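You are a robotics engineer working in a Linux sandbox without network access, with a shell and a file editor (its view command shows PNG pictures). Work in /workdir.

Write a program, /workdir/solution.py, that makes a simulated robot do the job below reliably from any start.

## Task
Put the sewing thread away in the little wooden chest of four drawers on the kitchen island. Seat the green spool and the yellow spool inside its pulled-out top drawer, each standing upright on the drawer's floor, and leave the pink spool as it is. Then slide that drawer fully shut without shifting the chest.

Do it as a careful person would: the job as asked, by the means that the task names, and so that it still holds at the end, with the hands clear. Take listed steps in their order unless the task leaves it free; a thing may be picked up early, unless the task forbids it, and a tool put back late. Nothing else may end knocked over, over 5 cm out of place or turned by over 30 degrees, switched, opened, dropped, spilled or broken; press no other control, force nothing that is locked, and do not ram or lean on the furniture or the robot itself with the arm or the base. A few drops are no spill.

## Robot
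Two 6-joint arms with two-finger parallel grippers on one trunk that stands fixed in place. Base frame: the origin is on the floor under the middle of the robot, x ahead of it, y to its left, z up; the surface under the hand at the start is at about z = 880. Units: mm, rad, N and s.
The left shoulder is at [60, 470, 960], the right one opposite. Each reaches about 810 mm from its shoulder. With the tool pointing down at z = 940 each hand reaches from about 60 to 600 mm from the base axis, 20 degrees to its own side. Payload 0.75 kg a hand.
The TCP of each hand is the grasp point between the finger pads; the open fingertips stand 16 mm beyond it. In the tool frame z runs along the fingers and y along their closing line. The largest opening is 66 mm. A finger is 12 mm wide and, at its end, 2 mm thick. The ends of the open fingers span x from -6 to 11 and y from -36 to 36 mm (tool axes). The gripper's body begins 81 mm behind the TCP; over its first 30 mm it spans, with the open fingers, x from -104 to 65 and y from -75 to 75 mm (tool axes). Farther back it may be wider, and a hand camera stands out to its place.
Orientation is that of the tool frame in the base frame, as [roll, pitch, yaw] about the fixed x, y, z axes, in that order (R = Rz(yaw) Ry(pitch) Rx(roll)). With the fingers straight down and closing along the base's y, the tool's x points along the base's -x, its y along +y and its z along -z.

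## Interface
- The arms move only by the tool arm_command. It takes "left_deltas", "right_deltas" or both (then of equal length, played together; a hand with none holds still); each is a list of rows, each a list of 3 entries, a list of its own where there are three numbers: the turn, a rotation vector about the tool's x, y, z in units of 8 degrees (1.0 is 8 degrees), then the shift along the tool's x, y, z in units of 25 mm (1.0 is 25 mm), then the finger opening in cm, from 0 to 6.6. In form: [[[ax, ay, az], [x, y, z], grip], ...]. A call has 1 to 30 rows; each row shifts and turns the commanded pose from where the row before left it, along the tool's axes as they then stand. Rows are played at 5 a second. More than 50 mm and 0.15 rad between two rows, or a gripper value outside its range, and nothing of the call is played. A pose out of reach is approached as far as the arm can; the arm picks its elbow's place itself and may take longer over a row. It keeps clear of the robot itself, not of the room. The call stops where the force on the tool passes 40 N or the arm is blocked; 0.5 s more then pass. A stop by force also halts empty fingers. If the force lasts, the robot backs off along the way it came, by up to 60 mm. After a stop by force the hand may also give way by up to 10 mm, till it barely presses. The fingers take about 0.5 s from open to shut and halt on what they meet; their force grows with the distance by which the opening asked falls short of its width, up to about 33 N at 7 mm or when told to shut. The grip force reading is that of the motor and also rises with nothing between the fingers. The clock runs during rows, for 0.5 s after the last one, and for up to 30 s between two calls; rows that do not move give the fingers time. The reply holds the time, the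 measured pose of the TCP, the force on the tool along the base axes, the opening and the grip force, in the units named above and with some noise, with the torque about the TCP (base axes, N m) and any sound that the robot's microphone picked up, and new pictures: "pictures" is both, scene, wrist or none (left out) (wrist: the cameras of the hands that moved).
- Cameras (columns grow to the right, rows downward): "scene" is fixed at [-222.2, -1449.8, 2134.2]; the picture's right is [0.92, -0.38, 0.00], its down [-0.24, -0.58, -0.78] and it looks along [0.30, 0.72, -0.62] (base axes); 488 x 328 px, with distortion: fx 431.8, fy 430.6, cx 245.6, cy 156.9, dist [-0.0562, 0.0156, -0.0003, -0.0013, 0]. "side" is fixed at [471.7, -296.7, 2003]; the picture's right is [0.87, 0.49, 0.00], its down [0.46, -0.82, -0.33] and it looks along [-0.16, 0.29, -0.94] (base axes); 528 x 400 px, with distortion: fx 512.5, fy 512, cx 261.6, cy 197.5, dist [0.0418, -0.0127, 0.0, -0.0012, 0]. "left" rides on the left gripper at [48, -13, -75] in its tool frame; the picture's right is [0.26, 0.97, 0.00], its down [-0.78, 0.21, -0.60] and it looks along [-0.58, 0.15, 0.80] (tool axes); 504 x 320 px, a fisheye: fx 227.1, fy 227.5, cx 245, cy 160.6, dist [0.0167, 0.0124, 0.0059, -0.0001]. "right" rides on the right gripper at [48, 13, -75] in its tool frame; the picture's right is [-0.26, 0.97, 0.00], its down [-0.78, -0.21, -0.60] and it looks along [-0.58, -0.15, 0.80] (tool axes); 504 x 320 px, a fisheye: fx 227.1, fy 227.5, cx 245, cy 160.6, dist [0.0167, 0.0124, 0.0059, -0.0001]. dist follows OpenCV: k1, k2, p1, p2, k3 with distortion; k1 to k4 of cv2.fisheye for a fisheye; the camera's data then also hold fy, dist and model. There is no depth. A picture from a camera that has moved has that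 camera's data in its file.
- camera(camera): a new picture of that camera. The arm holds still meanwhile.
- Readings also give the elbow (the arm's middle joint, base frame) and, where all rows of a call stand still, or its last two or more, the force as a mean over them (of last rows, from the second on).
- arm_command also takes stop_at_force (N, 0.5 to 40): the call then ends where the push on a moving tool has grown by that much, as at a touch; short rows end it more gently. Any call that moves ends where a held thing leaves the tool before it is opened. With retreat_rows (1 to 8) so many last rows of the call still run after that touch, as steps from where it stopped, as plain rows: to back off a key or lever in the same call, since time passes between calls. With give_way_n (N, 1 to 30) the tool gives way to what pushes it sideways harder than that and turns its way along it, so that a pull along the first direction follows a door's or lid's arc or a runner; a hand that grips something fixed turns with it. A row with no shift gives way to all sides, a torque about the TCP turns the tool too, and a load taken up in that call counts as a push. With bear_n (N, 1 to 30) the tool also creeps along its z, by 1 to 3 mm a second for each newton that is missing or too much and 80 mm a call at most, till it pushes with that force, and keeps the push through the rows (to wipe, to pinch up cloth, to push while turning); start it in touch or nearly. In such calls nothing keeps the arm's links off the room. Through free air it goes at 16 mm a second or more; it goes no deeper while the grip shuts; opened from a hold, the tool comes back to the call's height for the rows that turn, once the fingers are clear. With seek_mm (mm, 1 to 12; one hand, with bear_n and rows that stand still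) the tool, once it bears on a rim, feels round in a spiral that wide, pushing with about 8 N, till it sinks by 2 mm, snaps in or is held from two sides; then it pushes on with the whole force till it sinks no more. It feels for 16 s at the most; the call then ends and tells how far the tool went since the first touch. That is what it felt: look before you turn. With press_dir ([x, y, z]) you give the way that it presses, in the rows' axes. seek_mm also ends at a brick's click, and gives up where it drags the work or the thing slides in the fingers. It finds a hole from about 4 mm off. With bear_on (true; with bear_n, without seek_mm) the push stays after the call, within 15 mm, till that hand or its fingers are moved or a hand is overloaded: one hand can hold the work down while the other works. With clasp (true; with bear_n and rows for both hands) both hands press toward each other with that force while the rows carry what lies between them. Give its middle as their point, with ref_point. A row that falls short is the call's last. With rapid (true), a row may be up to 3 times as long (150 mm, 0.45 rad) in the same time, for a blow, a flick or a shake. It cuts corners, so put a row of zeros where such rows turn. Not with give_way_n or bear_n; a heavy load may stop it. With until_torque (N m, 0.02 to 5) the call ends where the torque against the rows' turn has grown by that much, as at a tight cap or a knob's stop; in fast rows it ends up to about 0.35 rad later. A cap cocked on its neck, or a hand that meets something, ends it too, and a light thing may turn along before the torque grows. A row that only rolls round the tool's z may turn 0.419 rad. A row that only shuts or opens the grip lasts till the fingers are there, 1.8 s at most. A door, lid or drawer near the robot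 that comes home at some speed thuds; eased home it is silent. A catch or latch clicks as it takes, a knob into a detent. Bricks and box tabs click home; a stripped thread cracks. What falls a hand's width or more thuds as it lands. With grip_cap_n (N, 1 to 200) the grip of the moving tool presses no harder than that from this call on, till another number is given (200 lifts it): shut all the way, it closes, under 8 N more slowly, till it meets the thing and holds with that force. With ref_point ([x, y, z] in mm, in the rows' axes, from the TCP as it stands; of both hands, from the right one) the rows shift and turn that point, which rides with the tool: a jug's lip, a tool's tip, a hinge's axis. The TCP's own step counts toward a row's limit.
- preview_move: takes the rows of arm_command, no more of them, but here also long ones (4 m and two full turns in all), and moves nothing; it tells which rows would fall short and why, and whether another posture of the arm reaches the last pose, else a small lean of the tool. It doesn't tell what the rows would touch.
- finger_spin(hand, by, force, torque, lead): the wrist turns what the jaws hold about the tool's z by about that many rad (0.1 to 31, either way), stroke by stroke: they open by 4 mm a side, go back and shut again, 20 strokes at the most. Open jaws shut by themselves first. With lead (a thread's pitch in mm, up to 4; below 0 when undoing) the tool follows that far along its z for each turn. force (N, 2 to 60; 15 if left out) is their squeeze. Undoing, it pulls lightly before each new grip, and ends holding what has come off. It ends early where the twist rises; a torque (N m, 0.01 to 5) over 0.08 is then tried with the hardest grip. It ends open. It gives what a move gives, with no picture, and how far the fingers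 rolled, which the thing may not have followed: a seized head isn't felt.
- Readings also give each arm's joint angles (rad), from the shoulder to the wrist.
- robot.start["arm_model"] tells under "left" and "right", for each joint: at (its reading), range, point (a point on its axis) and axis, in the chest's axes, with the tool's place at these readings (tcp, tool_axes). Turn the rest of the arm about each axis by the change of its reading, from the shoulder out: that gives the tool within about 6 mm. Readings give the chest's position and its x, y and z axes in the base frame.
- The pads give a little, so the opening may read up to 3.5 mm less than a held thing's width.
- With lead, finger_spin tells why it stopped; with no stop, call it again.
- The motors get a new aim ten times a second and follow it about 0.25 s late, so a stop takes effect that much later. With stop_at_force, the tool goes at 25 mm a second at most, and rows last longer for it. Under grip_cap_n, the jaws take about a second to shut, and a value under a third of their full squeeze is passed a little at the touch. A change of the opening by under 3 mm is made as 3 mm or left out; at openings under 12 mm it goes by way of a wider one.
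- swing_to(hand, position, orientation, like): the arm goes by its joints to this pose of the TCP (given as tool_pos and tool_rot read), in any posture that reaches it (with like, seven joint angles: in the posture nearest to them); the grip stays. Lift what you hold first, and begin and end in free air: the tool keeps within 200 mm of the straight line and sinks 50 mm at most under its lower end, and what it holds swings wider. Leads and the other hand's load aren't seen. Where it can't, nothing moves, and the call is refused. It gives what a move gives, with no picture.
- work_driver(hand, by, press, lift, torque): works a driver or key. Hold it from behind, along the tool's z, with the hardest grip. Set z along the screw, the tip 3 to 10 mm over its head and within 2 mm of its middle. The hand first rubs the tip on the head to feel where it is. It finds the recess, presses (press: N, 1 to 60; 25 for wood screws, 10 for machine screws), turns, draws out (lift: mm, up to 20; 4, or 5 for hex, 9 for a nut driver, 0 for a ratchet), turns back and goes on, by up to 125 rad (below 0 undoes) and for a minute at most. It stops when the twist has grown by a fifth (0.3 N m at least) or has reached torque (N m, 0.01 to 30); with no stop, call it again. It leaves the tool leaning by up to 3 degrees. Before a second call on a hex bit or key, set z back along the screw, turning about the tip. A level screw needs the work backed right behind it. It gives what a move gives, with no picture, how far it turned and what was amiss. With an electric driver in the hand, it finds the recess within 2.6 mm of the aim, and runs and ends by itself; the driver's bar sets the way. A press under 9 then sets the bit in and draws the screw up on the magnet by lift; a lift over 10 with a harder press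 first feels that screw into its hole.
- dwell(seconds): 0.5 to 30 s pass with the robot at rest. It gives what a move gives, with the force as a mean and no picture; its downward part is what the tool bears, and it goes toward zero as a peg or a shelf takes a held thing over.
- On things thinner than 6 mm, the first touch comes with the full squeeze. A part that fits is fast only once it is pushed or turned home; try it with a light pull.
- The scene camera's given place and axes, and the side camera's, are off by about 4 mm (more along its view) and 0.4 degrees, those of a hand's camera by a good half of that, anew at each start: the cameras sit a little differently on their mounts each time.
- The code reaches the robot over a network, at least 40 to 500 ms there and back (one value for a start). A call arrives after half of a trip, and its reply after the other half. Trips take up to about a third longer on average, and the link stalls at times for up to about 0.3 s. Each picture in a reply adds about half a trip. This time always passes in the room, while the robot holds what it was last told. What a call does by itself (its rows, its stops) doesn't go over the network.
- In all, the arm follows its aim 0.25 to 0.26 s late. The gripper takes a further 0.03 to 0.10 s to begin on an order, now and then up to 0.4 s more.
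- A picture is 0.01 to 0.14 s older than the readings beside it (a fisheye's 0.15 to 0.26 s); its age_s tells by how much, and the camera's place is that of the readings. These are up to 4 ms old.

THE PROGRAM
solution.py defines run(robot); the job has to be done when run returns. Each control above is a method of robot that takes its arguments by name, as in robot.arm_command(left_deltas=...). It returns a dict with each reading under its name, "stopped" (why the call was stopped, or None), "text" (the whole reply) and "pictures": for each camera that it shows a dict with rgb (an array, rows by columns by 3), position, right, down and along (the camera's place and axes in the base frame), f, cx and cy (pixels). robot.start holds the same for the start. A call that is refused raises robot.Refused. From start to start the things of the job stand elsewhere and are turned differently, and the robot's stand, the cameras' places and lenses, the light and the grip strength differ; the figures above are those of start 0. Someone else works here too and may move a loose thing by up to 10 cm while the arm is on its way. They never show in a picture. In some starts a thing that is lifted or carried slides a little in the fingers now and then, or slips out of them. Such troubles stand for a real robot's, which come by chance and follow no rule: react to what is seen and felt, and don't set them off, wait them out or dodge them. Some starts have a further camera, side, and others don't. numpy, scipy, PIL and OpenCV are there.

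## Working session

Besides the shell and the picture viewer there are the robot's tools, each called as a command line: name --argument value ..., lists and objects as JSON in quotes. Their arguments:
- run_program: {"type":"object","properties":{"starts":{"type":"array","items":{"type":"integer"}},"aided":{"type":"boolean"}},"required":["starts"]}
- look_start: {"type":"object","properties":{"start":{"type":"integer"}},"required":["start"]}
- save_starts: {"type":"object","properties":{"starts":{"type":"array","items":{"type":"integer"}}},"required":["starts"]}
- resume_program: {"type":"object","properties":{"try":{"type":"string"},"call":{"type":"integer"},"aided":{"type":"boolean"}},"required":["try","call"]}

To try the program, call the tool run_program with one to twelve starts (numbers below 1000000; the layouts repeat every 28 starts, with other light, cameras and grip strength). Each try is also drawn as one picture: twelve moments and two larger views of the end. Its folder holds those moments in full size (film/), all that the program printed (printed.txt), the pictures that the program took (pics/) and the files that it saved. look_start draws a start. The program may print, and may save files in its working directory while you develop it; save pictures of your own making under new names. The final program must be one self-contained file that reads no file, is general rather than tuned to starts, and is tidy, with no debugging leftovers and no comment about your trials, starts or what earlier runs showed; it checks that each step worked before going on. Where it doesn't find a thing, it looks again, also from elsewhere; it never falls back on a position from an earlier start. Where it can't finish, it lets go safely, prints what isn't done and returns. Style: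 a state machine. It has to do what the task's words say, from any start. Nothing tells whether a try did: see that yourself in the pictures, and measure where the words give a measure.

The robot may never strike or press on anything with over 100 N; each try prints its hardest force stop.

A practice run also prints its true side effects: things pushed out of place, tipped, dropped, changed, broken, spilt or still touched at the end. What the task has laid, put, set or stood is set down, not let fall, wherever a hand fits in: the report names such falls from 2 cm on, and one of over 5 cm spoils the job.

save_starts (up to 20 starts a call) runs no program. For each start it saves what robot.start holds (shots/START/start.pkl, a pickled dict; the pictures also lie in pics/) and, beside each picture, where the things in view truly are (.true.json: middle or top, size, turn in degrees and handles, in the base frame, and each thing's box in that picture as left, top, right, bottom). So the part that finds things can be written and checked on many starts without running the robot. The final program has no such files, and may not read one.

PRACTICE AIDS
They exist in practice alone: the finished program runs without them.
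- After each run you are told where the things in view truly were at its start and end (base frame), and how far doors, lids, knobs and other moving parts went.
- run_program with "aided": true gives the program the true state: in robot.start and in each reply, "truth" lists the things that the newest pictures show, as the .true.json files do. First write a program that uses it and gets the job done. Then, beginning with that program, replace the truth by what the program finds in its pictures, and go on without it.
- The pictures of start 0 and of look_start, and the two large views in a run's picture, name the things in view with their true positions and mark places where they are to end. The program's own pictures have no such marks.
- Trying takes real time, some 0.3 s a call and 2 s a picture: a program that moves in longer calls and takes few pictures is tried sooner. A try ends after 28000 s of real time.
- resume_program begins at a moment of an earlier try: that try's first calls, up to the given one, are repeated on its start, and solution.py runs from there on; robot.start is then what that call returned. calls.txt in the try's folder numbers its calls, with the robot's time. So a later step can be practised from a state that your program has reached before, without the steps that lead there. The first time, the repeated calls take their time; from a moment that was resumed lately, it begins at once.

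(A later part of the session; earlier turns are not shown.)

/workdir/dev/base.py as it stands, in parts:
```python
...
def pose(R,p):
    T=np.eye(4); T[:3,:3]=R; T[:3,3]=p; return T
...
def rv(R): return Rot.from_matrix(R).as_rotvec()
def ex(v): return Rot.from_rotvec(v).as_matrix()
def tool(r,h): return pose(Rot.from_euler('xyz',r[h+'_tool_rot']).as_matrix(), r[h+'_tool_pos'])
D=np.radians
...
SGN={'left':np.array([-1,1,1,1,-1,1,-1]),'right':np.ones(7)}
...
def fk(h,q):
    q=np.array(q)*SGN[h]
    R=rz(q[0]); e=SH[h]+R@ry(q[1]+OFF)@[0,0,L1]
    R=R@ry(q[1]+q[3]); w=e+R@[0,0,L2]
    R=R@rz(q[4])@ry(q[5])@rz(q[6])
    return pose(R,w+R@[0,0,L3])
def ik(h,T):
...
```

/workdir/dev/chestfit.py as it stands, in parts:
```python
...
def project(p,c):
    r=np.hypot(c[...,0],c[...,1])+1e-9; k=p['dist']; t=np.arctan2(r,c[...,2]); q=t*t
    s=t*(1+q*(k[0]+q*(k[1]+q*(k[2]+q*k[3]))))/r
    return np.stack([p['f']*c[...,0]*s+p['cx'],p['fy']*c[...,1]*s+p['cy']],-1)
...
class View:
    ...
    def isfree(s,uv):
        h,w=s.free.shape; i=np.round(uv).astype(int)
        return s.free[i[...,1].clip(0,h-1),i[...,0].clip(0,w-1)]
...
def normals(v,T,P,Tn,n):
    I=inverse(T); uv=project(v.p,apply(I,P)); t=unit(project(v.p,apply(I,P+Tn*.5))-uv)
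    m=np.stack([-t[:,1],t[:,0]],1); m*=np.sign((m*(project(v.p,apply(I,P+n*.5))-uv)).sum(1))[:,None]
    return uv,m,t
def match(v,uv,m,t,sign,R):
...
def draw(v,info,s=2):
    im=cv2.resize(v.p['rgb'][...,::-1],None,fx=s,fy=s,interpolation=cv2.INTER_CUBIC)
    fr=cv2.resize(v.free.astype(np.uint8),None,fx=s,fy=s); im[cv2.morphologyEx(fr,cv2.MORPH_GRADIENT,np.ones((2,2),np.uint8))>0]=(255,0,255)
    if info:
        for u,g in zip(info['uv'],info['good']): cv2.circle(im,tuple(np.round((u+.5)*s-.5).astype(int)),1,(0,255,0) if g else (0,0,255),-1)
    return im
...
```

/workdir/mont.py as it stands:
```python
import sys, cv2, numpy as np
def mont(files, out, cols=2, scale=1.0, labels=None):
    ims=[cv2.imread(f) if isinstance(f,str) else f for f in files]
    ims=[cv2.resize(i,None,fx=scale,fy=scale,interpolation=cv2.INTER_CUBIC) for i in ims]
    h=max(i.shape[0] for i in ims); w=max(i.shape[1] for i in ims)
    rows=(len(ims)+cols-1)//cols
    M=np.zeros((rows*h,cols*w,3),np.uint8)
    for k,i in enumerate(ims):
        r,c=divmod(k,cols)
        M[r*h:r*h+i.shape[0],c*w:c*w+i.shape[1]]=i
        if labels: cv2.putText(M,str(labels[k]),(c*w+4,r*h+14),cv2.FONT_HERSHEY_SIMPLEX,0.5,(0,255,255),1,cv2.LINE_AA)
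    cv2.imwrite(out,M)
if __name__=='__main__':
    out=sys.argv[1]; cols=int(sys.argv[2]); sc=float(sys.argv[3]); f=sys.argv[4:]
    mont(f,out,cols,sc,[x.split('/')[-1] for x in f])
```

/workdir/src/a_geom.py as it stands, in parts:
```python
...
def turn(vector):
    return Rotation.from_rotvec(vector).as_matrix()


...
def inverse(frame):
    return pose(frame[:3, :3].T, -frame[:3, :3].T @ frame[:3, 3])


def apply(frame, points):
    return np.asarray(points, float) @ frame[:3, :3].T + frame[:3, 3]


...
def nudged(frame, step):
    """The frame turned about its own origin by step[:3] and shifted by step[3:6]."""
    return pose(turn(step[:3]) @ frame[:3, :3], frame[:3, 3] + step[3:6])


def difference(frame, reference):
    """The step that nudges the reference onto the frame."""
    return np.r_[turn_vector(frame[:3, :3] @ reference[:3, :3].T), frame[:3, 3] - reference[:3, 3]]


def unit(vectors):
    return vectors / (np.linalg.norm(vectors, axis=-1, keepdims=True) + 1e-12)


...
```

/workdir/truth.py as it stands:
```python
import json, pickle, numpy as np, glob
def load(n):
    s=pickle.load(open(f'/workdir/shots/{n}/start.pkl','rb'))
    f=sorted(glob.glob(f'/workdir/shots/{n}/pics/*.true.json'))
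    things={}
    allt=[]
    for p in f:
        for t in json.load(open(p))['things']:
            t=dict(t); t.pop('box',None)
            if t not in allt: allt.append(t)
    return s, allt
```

```bash
cd /workdir/dev; cat > t6.py <<'E'
from chestfit import *
import base
P,ALL=pickle.load(open('/workdir/v/all2.pkl','rb'))
IDX=[0,1,3,4,5,6]
def cam(v,dq,dm):
    q=v.q.copy(); q[IDX]+=dq*base.SGN[v.h][IDX]
    return base.fk(v.h,q)@v.mount@pose(turn(dm[:3]),dm[3:])
for run in ['005_start11','005_start12','005_start14','005_start19','005_start25','005_start26','003_start1']:
  for h in('left','right'):
    V=[v for v in ALL if v.run==run and v.h==h and v.n>.55*v.N]
    def res(x,per=None):
        o=[]
        for v in V:
            d=difference(v.O@v.T,cam(v,x[:6],x[6:])); o.append(d*[300,300,300,1,1,1])
        return np.r_[np.ravel(o),x[:6]/.05,x[6:9]/.004,x[9:]/1.5]
    s=least_squares(res,np.zeros(12),loss='soft_l1',f_scale=3); r=s.fun[:-12].reshape(-1,6)/[300,300,300,1,1,1]
    print(run,h,len(V),'off',np.degrees(s.x[:6]).round(1),'mount',s.x[9:].round(1),'rms deg',np.degrees(r[:,:3]).std(0),'mm',r[:,3:].std(0))
    if run in ('005_start11',):
        for v in V:
            u=least_squares(lambda d:difference(v.O@v.T,cam(v,d,s.x[6:]))*[300,300,300,1,1,1],s.x[:6])
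            print('     q',(v.q*base.SGN[h])[IDX],'dq',np.degrees(u.x-s.x[:6]).round(1),'F',v.r[h+'_ft_force'],v.r[h+'_ft_torque'])
E
python3 t6.py
```

```text
005_start11 left 12 off [-1.2 -0.7  0.3  2.1 -1.9  2.8] mount [-5.  -0.9 -2.5] rms deg [0.33 0.28 0.34] mm [1.44 1.88 0.9 ]
     q [-0.97  0.21  0.99  0.04  1.86 -0.43] dq [ 0.4 -0.2  0.3 -0.5 -0.3  0.3] F [-10.9, 17.8, -17.0] [-0.3, -0.14, 0.03]
     q [-1.11  0.33  1.    0.12  1.69 -0.74] dq [-0.   0.5 -0.8  0.1  0.4 -0.1] F [-9.1, 19.7, -10.2] [0.26, 0.29, 0.0]
     q [-1.08  0.1   1.43  0.11  1.29 -0.84] dq [-0.1  0.  -0.1  0.1  0.2  0.1] F [7.9, -16.4, 7.5] [0.23, 0.09, 0.01]
     q [-0.98  0.15  1.36  0.    1.26 -0.81] dq [ 0.2 -0.   0.1 -0.2 -0.1  0.1] F [-10.4, 14.7, -7.9] [0.34, 0.13, 0.05]
     q [-0.99  0.22  1.32  0.01  1.25 -0.38] dq [ 0.   0.   0.1 -0.2 -0.1  0.3] F [-8.4, 14.1, -7.6] [-0.04, 0.09, -0.04]
     q [-0.97  0.22  1.34  0.04  1.25 -0.1 ] dq [ 0.1 -0.2  0.5 -0.2 -0.5  0.8] F [9.7, -15.4, 6.8] [0.32, 0.12, 0.02]
     q [-1.17  0.2   1.39  0.3   1.36 -1.03] dq [-0.3  0.3 -0.4  0.2  0.5 -0.3] F [-2.1, 4.9, -5.8] [-0.02, 0.03, -0.03]
     q [-0.99  0.19  1.31  0.03  1.4  -0.98] dq [ 0.1 -0.1  0.3 -0.1 -0.1 -0.2] F [-1.6, 0.6, -9.7] [-0.21, -0.23, 0.06]
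     q [-0.6  -0.02  1.69 -0.28  1.22  0.85] dq [ 0.  -0.  -0.1  0.   0.2  0.2] F [14.4, -11.0, 4.5] [0.06, -0.02, 0.03]
     q [-0.71 -0.04  2.01 -0.07  1.02  0.36] dq [-1.4  0.1 -0.3  2.   0.1 -2.9] F [-0.7, 1.1, -10.4] [-0.24, -0.2, 0.11]
     q [-0.89 -0.06  1.58  0.03  1.54 -0.36] dq [-0.1 -1.   0.6 -0.1 -0.1  0.3] F [7.9, -7.7, 0.6] [-0.17, -0.24, -0.05]
     q [-1.11  0.34  0.98  0.12  1.7  -0.74] dq [ 0.1  0.4 -0.5  0.   0.2 -0.2] F [-7.0, 13.6, -8.1] [0.1, -0.02, 0.1]
005_start11 right 9 off [ 0.9 -0.5  0.3 -0.4 -1.8  0.8] mount [-0.4 -1.2  0.6] rms deg [0.19 0.39 0.4 ] mm [1.16 1.87 1.8 ]
     q [ 0.98  0.21  0.99 -0.04  1.87  0.44] dq [ 0.  -0.8  1.8 -0.2 -1.4 -0.2] F [-10.9, -13.7, -12.8] [-0.11, -0.03, -0.04]
     q [ 0.99 -0.01  1.53 -0.05  1.46  0.29] dq [ 0.7  0.7 -1.1 -0.4  1.   1.5] F [6.5, 7.8, -1.3] [0.37, -0.12, 0.05]
     q [ 1.2   0.15  1.38 -0.23  1.32  0.69] dq [-0.  -0.4  0.6  0.4 -0.2 -0.3] F [-3.9, -8.9, -2.2] [-0.35, 0.24, -0.06]
     q [ 1.09  0.2   1.34 -0.07  1.09  0.67] dq [-0.2 -0.  -0.1  0.2  0.3 -0.2] F [-2.5, -3.8, 0.6] [-0.39, 0.13, -0.06]
     q [ 1.11  0.29  1.31 -0.12  0.85  0.72] dq [-0.1 -0.1  0.2 -0.  -0.2  0.1] F [2.0, 4.6, 4.1] [-0.39, 0.13, -0.07]
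     q [ 0.94  0.1   1.55  0.01  1.24 -0.03] dq [ 0.1 -0.  -0.1 -0.   0.1  0.2] F [8.8, 13.8, 2.1] [0.33, -0.13, -0.06]
     q [ 0.9   0.05  1.98  0.04  0.68 -0.08] dq [-0.   0.2  0.6 -0.4 -1.6 -0.5] F [6.3, 10.2, 1.0] [-0.31, 0.18, 0.03]
     q [ 0.66  0.05  1.9   0.09  1.03 -0.43] dq [ 0.1  0.   0.  -0.2  0.1  0.1] F [-6.6, -4.4, -5.5] [0.25, -0.21, -0.09]
     q [ 0.99 -0.01  1.52 -0.05  1.46  0.3 ] dq [-0.   0.4 -0.6  0.2  0.5  0.2] F [-1.6, -3.9, -8.2] [0.25, -0.28, 0.02]
005_start12 left 13 off [-0.2 -1.2  1.1 -0.7 -2.8  0.7] mount [-2.7 -0.2 -1.4] rms deg [0.23 0.27 0.22] mm [1.42 1.28 0.83]
005_start12 right 9 off [ 1.1 -0.1  0.7 -1.6 -2.  -0.3] mount [-0.6 -1.7 -2.2] rms deg [0.19 0.47 0.27] mm [1.17 1.33 1.86]
005_start14 left 13 off [ 0.9 -0.8  0.6 -2.3 -0.3  2.5] mount [-1.4  0.7  0.9] rms deg [0.18 0.24 0.19] mm [1.37 1.22 1.25]
005_start14 right 9 off [ 0.4 -0.3  0.5 -0.2 -2.2  1.6] mount [2.2 1.1 1.2] rms deg [0.14 0.39 0.27] mm [0.92 1.07 1.24]
005_start19 left 13 off [-0.1 -0.1  0.7 -0.1 -1.6 -0.5] mount [-0.4 -1.4 -0.6] rms deg [0.21 0.22 0.27] mm [0.77 1.04 1.05]
005_start19 right 9 off [-1.7 -1.7  1.   6.2 -1.1  0.2] mount [-3.6 -0.2 -1.2] rms deg [0.41 0.45 0.38] mm [1.85 3.22 1.87]
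005_start25 left 12 off [ 0.4  1.  -1.2  1.3  2.6 -2. ] mount [-1.4  0.9  2.7] rms deg [0.25 0.24 0.21] mm [1.06 1.12 0.7 ]
005_start25 right 7 off [ 1.6 -0.1  0.3 -2.5 -1.4 -3.9] mount [ 1.   1.7 -1.1] rms deg [0.13 0.25 0.19] mm [0.96 1.38 1.12]
005_start26 left 12 off [ 0.1  0.1 -0.4  0.3  0.8 -0. ] mount [-1.6  1.8 -1.1] rms deg [0.26 0.38 0.26] mm [1.62 1.11 0.75]
005_start26 right 8 off [-0.3 -1.3  1.2  2.9 -2.9 -3.4] mount [ 0.2  1.9 -2.2] rms deg [0.19 0.17 0.32] mm [0.79 1.8  1.54]
003_start1 left 8 off [ 1.5  0.5 -0.6 -1.9  2.   1.2] mount [ 0.5  1.4 -3.7] rms deg [0.22 0.29 0.37] mm [1.26 2.02 0.89]
003_start1 right 4 off [ 2.2 -0.2  0.3 -6.4 -0.8  2.4] mount [-0.6  2.2 -0.8] rms deg [0.13 0.38 0.3 ] mm [2.5  1.85 1.04]
```

```bash
cd /workdir/dev; cat > t7.py <<'E'
from chestfit import *
from truth import load
from mont import mont
V=[]
for n in range(40):
    s,_=load(n)
    for h in ('left','right'):
        v=View(s['pictures'][h],s,h); v.o=s[h+'_opening']; v.key=(n,h); V.append(v)
log=pickle.load(open('/workdir/runs/004_start6/log.pkl','rb'))
for tag,kw,r in log:
    if 'left_tool_pos' in r: last=r
    if tag=='camera' and kw['camera']=='left' and last['left_opening']>20:
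        v=View(r['pictures']['left'],last,'left'); v.o=last['left_opening']; v.key=(6,'left'); V.append(v)
import base
NOM={h:np.mean([v.mount for v in V if v.h==h],0) for h in('left','right')}
for h in NOM: NOM[h][:3,:3]=Rotation.from_matrix(NOM[h][:3,:3]).as_matrix()
seg=np.array([[[9.5,3,13],[19,19,-20]],[[-1,0,13],[-13,3,-35]],[[2,0,15.5],[7,0,15.5]]],float)
out=np.array([[1,0,.5],[-1,0,0],[0,0,1]],float)
cnt=[14,16,4]
def pts(seg,o):
    X,Tn,N=[],[],[]
    for s in(-1,1):
        for (a,b),d,n in zip(seg,out,cnt):
            X.append((np.linspace(a,b,n)+[0,o/2,0])*[1,s,1]); Tn+=[unit(b-a)*[1,s,1]]*n; N+=[d]*n
    return np.concatenate(X),np.array(Tn),np.array(N)
M={v.key:np.zeros(6) for v in V}
for it,R in enumerate((14,10,6,4,3,2,2)):
    A=np.eye(18)*.3; b=np.zeros(18); tot=[]
    for key in M:
        for rep in range(2):
            Js,Ks,os,ws=[],[],[],[]
            for v in V:
                if v.key!=key: continue
                T=nudged(NOM[v.h],M[key]); X,Tn,N=pts(seg,v.o); uv,m,t=normals(v,T,X,Tn,N); v.uv=uv
                off,g=match(v,uv,m,t,np.ones(len(X)),R)
                Js.append(np.stack([((project(v.p,apply(inverse(nudged(T,e)),X))-uv)*m).sum(1)/e.sum() for e in np.diag([1e-4]*3+[1e-2]*3)],1))
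                Ks.append(np.stack([((project(v.p,apply(inverse(T),pts(seg+.01*e.reshape(3,2,3),v.o)[0]))-uv)*m).sum(1)/.01 for e in np.eye(18)],1))
                os.append(off); ws.append(np.minimum(g/.3,1))
            J,K,off,w0=map(np.concatenate,(Js,Ks,os,ws))
            Wp=np.diag([1/.003**2]*3+[1/1.5**2]*3); d=np.zeros(6)
            for _ in range(5):
                w=w0/(1+((off-J@d)/(.5*R))**2)**2; H=J.T@(J*w[:,None])+Wp; gr=J.T@(w*off)-Wp@M[key]; d=np.linalg.solve(H,gr)
            M[key]=M[key]+d
        C=K.T@(J*w[:,None]); A+=K.T@(K*w[:,None])-C@np.linalg.solve(H,C.T); b+=K.T@(w*off)-C@np.linalg.solve(H,gr); tot.append((off-J@d)[w0>.2])
    seg=seg+np.linalg.solve(A,b).reshape(3,2,3); tot=np.concatenate(tot)
    print(R,len(tot),np.median(abs(tot)).round(2),(abs(tot)<1).mean().round(2))
print(seg.round(2).tolist())
for h in NOM:
    a=np.array([M[k] for k in M if k[1]==h]); print(h,a.mean(0)*[57,57,57,1,1,1],a.std(0)*[57,57,57,1,1,1],abs(a).max(0))
for n in (11,12,14,19,25,26,1): print(n,[(NOM[h][:3,:3].T@M[n,h][3:]).round(1) for h in NOM])
ims=[]
for v in V[:2]+V[-2:]:
    ims.append(draw(v,dict(uv=v.uv,good=[1]*len(v.uv)),1))
mont(ims,'/workdir/v/a.png',4)
E
python3 t7.py; cat > t8.py <<'E'
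from chestfit import *
from mont import mont
P,ALL=pickle.load(open('/workdir/v/all2.pkl','rb'))
ims=[]
for v in ALL:
    for t in v.truth:
        if 'spool' in t['name'] and t['centre'][2]<950:
            c=apply(inverse(v.T),apply(inverse(v.O),t['centre'])); uv=project(v.p,c); d=np.linalg.norm(c)
            if d<215 and v.isfree(uv[None])[0] and 25<uv[1]:
                s=d/40; ims.append((d,cv2.warpAffine(v.p['rgb'][...,::-1].copy(),np.array([[s,0,160-s*uv[0]],[0,s,160-s*uv[1]]]),(320,320),flags=cv2.INTER_CUBIC),v.h))
print(len(ims))
ims=sorted([i for i in ims if i[2]=='left'],key=lambda a:a[0])[:6]+sorted([i for i in ims if i[2]=='right'],key=lambda a:a[0])[:6]
b=cv2.imread('/workdir/v/a.png')
mont([i[1] for i in ims],'/workdir/v/b.png',6,1,[int(i[0]) for i in ims])
c=cv2.imread('/workdir/v/b.png'); cv2.imwrite('/workdir/v/a.png',np.vstack([b[:,:1920],c]))
E
python3 t8.py
```

```text
14 5486 0.95 0.52
10 5421 0.22 0.94
6 5312 0.14 0.97
4 5271 0.14 0.98
3 5252 0.14 0.98
2 5206 0.14 0.99
2 5204 0.14 0.99
[[[8.98, 4.48, 13.61], [16.45, 17.94, -21.21]], [[-1.2, -0.02, 13.03], [-17.9, 4.46, -33.65]], [[2.01, -0.26, 15.66], [7.02, -0.17, 15.86]]]
left [-0.03  0.01  0.01  0.2   0.25 -0.35] [0.06 0.03 0.11 1.81 1.44 2.04] [0.   0.   0.   4.1  4.87 4.79]
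right [-0.03 -0.01  0.03 -0.21 -0.15  0.36] [0.06 0.05 0.09 1.69 1.53 2.27] [0.   0.   0.   3.76 5.79 5.  ]
11 [array([-2. ,  0.6, -3.8]), array([ 0.2, -0.7,  1.6])]
12 [array([ 0.2,  1.2, -0.2]), array([-1. , -3.4, -1. ])]
14 [array([-0.4, -0.2,  0.2]), array([2. , 0.7, 3.6])]
19 [array([ 2.3, -1.5,  1.2]), array([ 0.6,  1.8, -2.8])]
25 [array([-0.1,  0.3,  1.3]), array([ 2.3, -1.3, -1.5])]
26 [array([ 0. ,  0.7, -1.3]), array([ 0.8,  2.2, -1.2])]
1 [array([ 0.6, -0.3, -2.7]), array([-2.5,  1. , -1.9])]
12
```

View /workdir/v/a.png

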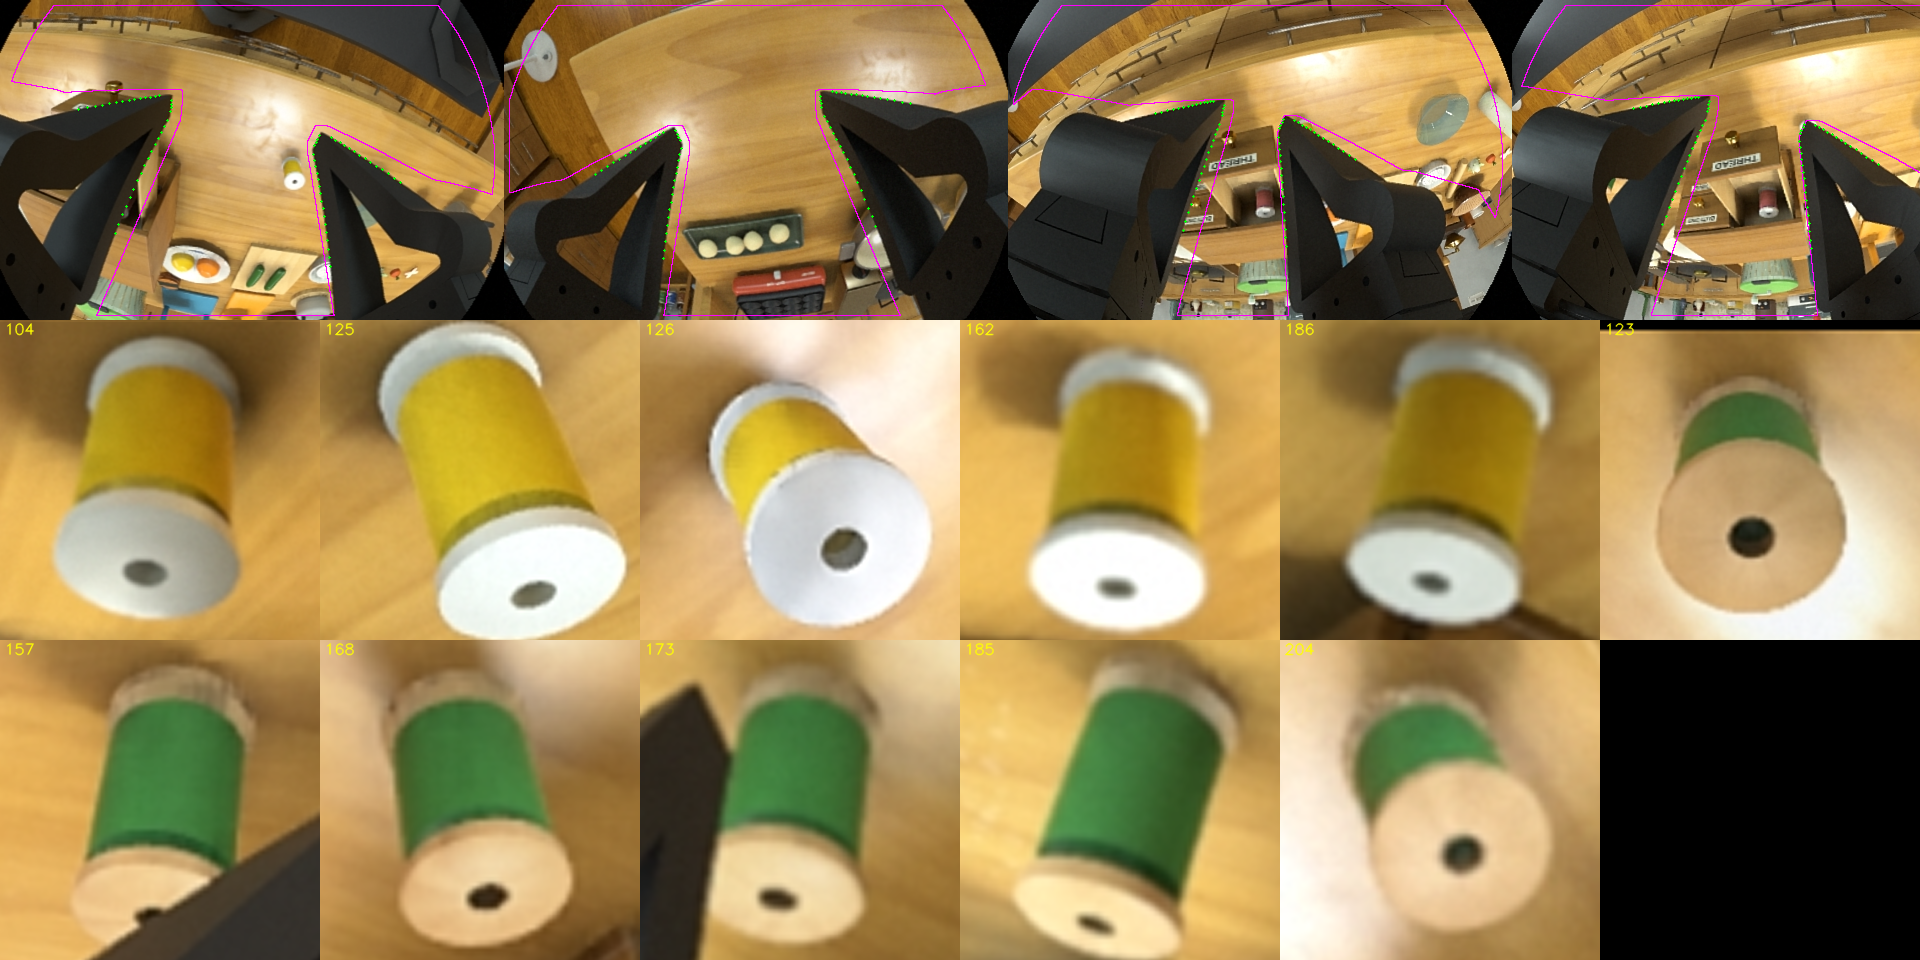

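```bash
cd /workdir/dev; cat > t9.py <<'E'
from chestfit import *
from truth import load
from mont import mont
ims=[]; rows=[]
for n in range(40):
    s,T=load(n)
    for h,col in (('left','y'),('right','g')):
        p=s['pictures'][h]; v=View(p,s,h)
        tj=json.load(open(f'/workdir/shots/{n}/pics/000_{h}.true.json'))['things']
        rgb=cv2.GaussianBlur(p['rgb'].astype(np.float32),(0,0),.7)
        a=np.log((rgb[...,1]+10)/(rgb[...,0]+10)); b=np.log((rgb[...,2]+10)/(rgb[...,1]+10))
        wood=v.free&(a<-.05)&(b<-.2); a0,b0=np.median(a[wood]),np.median(b[wood])
        for t in tj:
            if 'spool' in t['name'] and 'box' in t and t['centre'][2]<950 and (t['centre'][1]>T[[x['name'] for x in T].index('little sewing chest')]['centre'][1])==(col=='y'):
                x0,y0,x1,y1=t['box']
                if x1-x0<8: continue
                A=a[y0:y1,x0:x1].ravel(); Bb=b[y0:y1,x0:x1].ravel()
                k=np.argsort(Bb if col=='y' else -A)[:max(3,len(A)//8)]
                rows.append((col,n,a0,b0,np.percentile(b[wood],1),np.median(A[k]),np.median(Bb[k])))
        if n in (2,3,7,9,13,16,22,33) :
            f=np.clip((b0-b)/1.,0,1)*v.free; g=np.clip((a-a0)/.9,0,1)*v.free
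            ims+=[p['rgb'][...,::-1],(np.stack([0*f,g,f],-1)*255).astype(np.uint8)] if (h=='left')==(n in(2,9,16,22)) else []
for c in 'yg':
    R=np.array([r[2:] for r in rows if r[0]==c]); print(c,len(R),'a0 b0 b1% a b'); print(np.percentile(R,[0,10,50,90,100],axis=0))
    print('rel',np.percentile(R[:,3]-R[:,0],[0,10,50,90,100]),np.percentile(R[:,4]-R[:,1],[0,10,50,90,100]),np.percentile(R[:,4]/R[:,1],[0,10,50,90,100]))
mont(ims,'/workdir/v/a.png',4,.95)
E
python3 t9.py
```

```text
y 40 a0 b0 b1% a b
[[-0.29 -0.63 -1.39 -0.36 -1.85]
 [-0.25 -0.61 -1.3  -0.27 -1.49]
 [-0.22 -0.55 -1.23 -0.18 -1.23]
 [-0.19 -0.51 -1.16 -0.1  -0.75]
 [-0.16 -0.48 -1.12 -0.02 -0.45]]
rel [-0.12 -0.02  0.04  0.11  0.14] [-1.24 -0.9  -0.68 -0.16  0.08] [0.86 1.32 2.22 2.62 3.02]
g 30 a0 b0 b1% a b
[[-0.29 -0.67 -1.31 -0.13 -0.82]
 [-0.27 -0.6  -1.27  0.06 -0.76]
 [-0.25 -0.57 -1.14  0.3  -0.69]
 [-0.21 -0.52 -1.01  0.43 -0.59]
 [-0.17 -0.5  -0.93  0.59 -0.01]]
rel [0.12 0.33 0.54 0.66 0.79] [-0.24 -0.19 -0.13  0.    0.55] [0.02 0.99 1.23 1.36 1.48]
```

View /workdir/v/a.png

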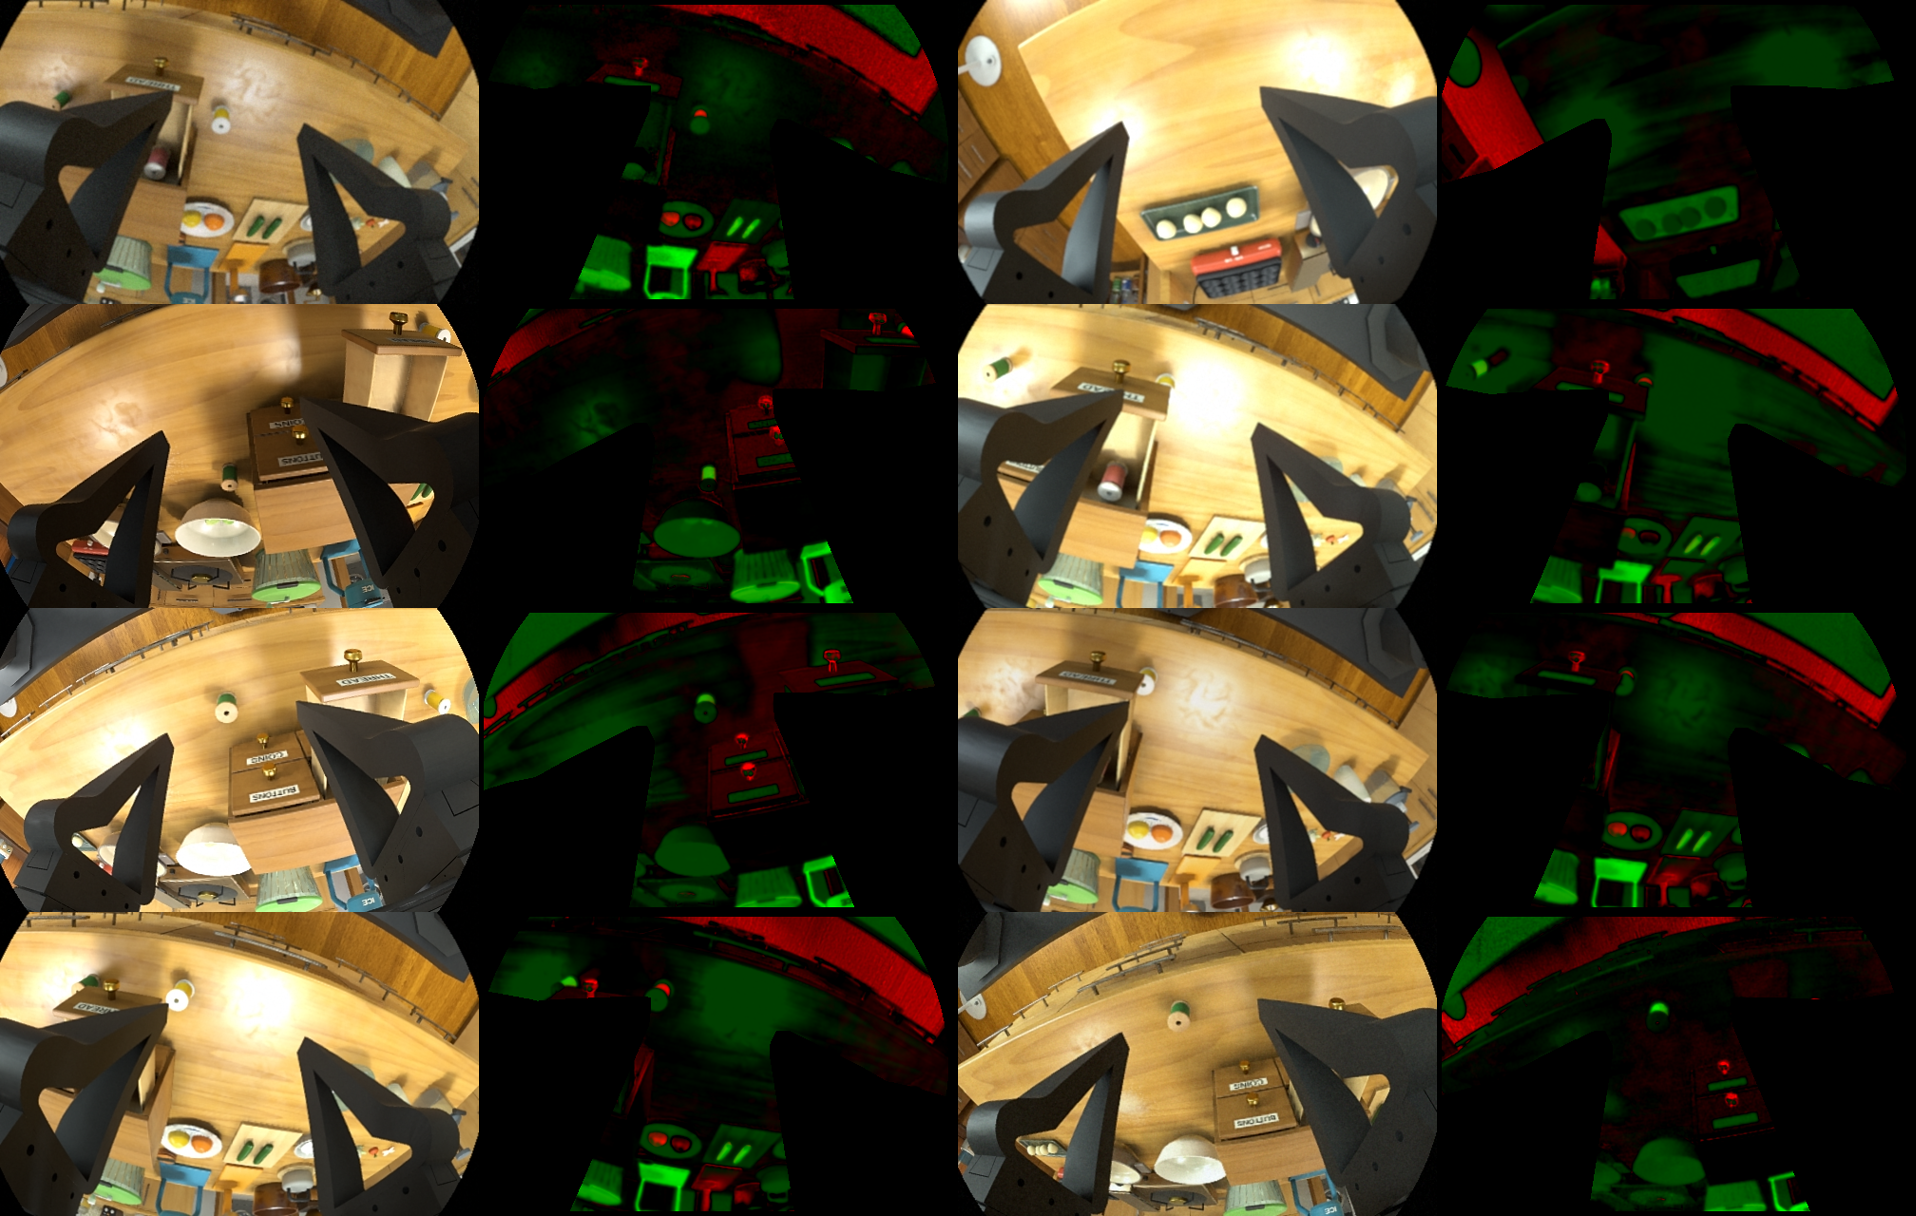

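```bash
cd /workdir/dev; cat > t10.py <<'E'
from base import *
IDX=[0,1,3,4,5,6]
def jac(h,q):
    T=fk(h,q); J=[]
    for i in IDX:
        d=np.array(q,float); d[i]+=1e-5*SGN[h][i]; U=fk(h,d); J.append(np.r_[(U[:3,3]-T[:3,3])/1000,rv(U[:3,:3]@T[:3,:3].T)]/1e-5)
    return np.array(J).T
for run in ['005_start11','005_start12','005_start14','005_start19','005_start25','005_start26']:
  log=pickle.load(open(f'/workdir/runs/{run}/log.pkl','rb'))
  for h in('left','right'):
    C=tool(log[0][2],h); q0=np.array(log[0][2][h+'_joint angles']); R=[]
    for tag,kw,r in log[1:]:
        if h+'_deltas' not in kw: continue
        for a,s,g in kw[h+'_deltas']:
            C=C@pose(ex(np.array(a)*D(8)),np.array(s)*25)
        q=ik(h,tool(r,h)); qc=ik(h,C)
        if qc is None or q is None: continue
        tau=jac(h,q).T@np.r_[r[h+'_ft_force'],r[h+'_ft_torque']]
        R.append(np.r_[((q-q0)*SGN[h])[IDX],((qc-q)*SGN[h])[IDX],tau]); q0=q
    R=np.array(R); dq,e,tau=R[:,:6],R[:,6:12],R[:,12:]
    out=[]
    for j in range(6):
        k=abs(dq[:,j])>.01; A=np.c_[np.sign(dq[k,j]),np.ones(k.sum())]; c=np.linalg.lstsq(A,e[k,j],rcond=None)[0]; sd=(A@c-e[k,j]).std()
        p=np.polyfit(e[:,j],tau[:,j],1); out.append('%5.1f%+5.1f~%3.1f k%4.0f~%.2f'%(c[0]*1e3,c[1]*1e3,sd*1e3,p[0],(np.polyval(p,e[:,j])-tau[:,j]).std()))
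    print(run[4:],h[0],' |'.join(out))
    if run=='005_start11' and h=='left': print(np.c_[dq*1e3,e*1e3].round(0)[:14])
E
python3 t10.py
```

```text
start11 l   2.3 +0.5~3.2 k -51~0.73 | 15.4 -2.6~4.5 k  24~1.72 |  7.9 -5.0~7.0 k-388~2.26 |  0.3 -0.7~5.3 k  18~0.33 |  3.2 +0.7~3.6 k 211~2.84 |  2.2 -0.1~4.7 k  -3~0.04
[[-100.   73. -318.   39.  149.  428.   -0.   14.  -17.   -2.    9.    8.]
 [  -1.   14.  -20.    2.   12.   13.   -1.   14.  -15.   -3.    6.    2.]
 [-140.  121.    5.   80. -171. -305.    2.   12.  -12.   -4.   -1.    0.]
 [  27. -201.  415.  -13. -404.  -92.    6.  -25.   11.   -7.   -7.   -4.]
 [   2.  -33.   16.   -0.   -1.  -13.    9.  -27.   13.  -10.   -9.    6.]
 [ 108.   55.  -69. -105.  -23.   35.    6.   11.   -9.   -8.   -4.    9.]
 [  -8.   68.  -33.    5.  -15.  433.   -2.    9.   -6.   -2.   -6.   -1.]
 [  -8.    1.    0.    2.   -1.   -5.   -3.    6.   -2.    1.   -7.   -5.]
 [  12.    1.   -1.   32.    0.  260.    3.   -7.   16.   -2.  -10.    6.]
 [   6.   -0.   21.   -1.   -3.   15.    3.  -20.   11.   -5.  -10.    3.]
 [-199.  -22.   48.  264.  118. -928.    0.   -8.  -10.   -5.    2.   -1.]
 [ 186.  -11.  -85. -274.   37.   46.    7.  -23.  -11.   -8.    3.    2.]
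 [ 387. -207.  381. -313. -182. 1837.    0.  -19.    5.    4.    4.    3.]
 [  36.   67.  326. -418. -432.  519.   -2.   17.    2.    3.   -6.   -6.]]
start11 r   0.7 -0.3~1.7 k -51~0.71 | 11.1 +1.3~5.7 k  35~1.05 |  6.0 -2.9~4.6 k-418~2.52 | -0.6 -2.8~4.2 k  14~0.21 |  2.1 -2.1~3.8 k -54~2.44 | -0.4 -0.9~3.2 k  -2~0.03
start12 l   1.6 +0.4~2.7 k -20~0.63 | 15.4 -5.8~5.1 k -15~1.62 |  6.2 -2.5~6.4 k-306~3.04 |  0.8 -0.7~4.0 k  24~0.24 |  4.0 -2.2~4.8 k  47~2.62 |  4.1 +0.3~2.9 k  -6~0.05
start12 r  -0.1 +0.1~4.4 k  15~0.63 | 12.7 +0.5~7.4 k  65~1.00 |  9.6 -3.0~5.8 k-407~2.63 | -0.6 -3.0~4.8 k  14~0.24 |  3.1 -0.5~5.1 k -44~3.01 |  1.0 +0.5~5.5 k   2~0.04
start14 l   2.1 -1.4~2.0 k-124~0.67 | 15.4 -6.3~5.8 k -21~1.81 |  4.5 -0.6~6.3 k-325~2.80 |  0.6 +4.0~3.4 k   8~0.28 |  3.5 -0.3~5.0 k -27~2.66 |  3.3 -2.6~3.9 k  -1~0.05
start14 r   2.5 +2.1~3.1 k -79~0.60 | 11.7 +0.7~3.5 k  55~0.94 |  8.3 -3.1~2.7 k-552~1.41 | -0.1 -3.6~3.1 k  20~0.24 |  4.7 -1.0~3.4 k  31~2.62 |  2.1 +1.7~4.2 k  -3~0.05
start19 l   1.5 -0.5~3.5 k -49~0.54 | 14.1 -4.8~5.0 k -39~1.51 |  4.3 -4.8~5.5 k-311~2.63 | -1.0 +1.4~5.0 k  -1~0.26 |  3.7 +2.3~4.1 k  51~2.21 |  1.9 -2.4~4.8 k  -2~0.05
start19 r   1.2 -0.5~3.2 k -20~0.70 | 11.2 +1.6~7.5 k  50~1.05 |  7.1 -5.3~4.6 k-440~2.91 | -0.2 +0.1~4.5 k  24~0.18 |  2.1 +0.1~4.4 k -44~2.97 | -0.4 -1.8~4.3 k  -2~0.05
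start25 l   2.2 +1.6~2.6 k-129~0.62 | 14.7 -4.7~4.1 k -17~1.57 |  7.9 -5.9~6.1 k-336~2.45 |  0.8 -0.9~3.3 k  23~0.29 |  3.8 +0.3~5.9 k -11~2.47 |  3.5 +1.5~4.4 k  -1~0.04
start25 r   1.9 -2.4~1.6 k -73~0.88 | 14.2-11.7~11.0 k  33~1.36 |  7.8 -4.2~7.3 k-421~2.98 |  1.1 +9.6~2.4 k  22~0.26 |  2.8 +0.2~6.9 k  84~3.30 |  2.2 -2.5~3.3 k  -0~0.03
start26 l   2.8 -0.8~4.1 k -44~0.66 | 15.5 -5.3~6.0 k -32~1.91 |  6.6 -0.6~7.8 k-199~3.37 |  0.6 -1.9~4.3 k  28~0.25 |  3.9 -1.2~5.9 k -10~2.48 |  3.1 +2.3~5.0 k  -1~0.04
start26 r   1.6 +0.7~2.9 k -70~0.75 | 13.6 +3.9~4.8 k  44~0.64 |  9.4 -6.8~3.6 k-411~1.87 | -3.2 -3.2~5.0 k  16~0.20 |  4.6 +2.4~4.2 k -99~2.79 |  0.1 +2.1~4.0 k   2~0.03
```

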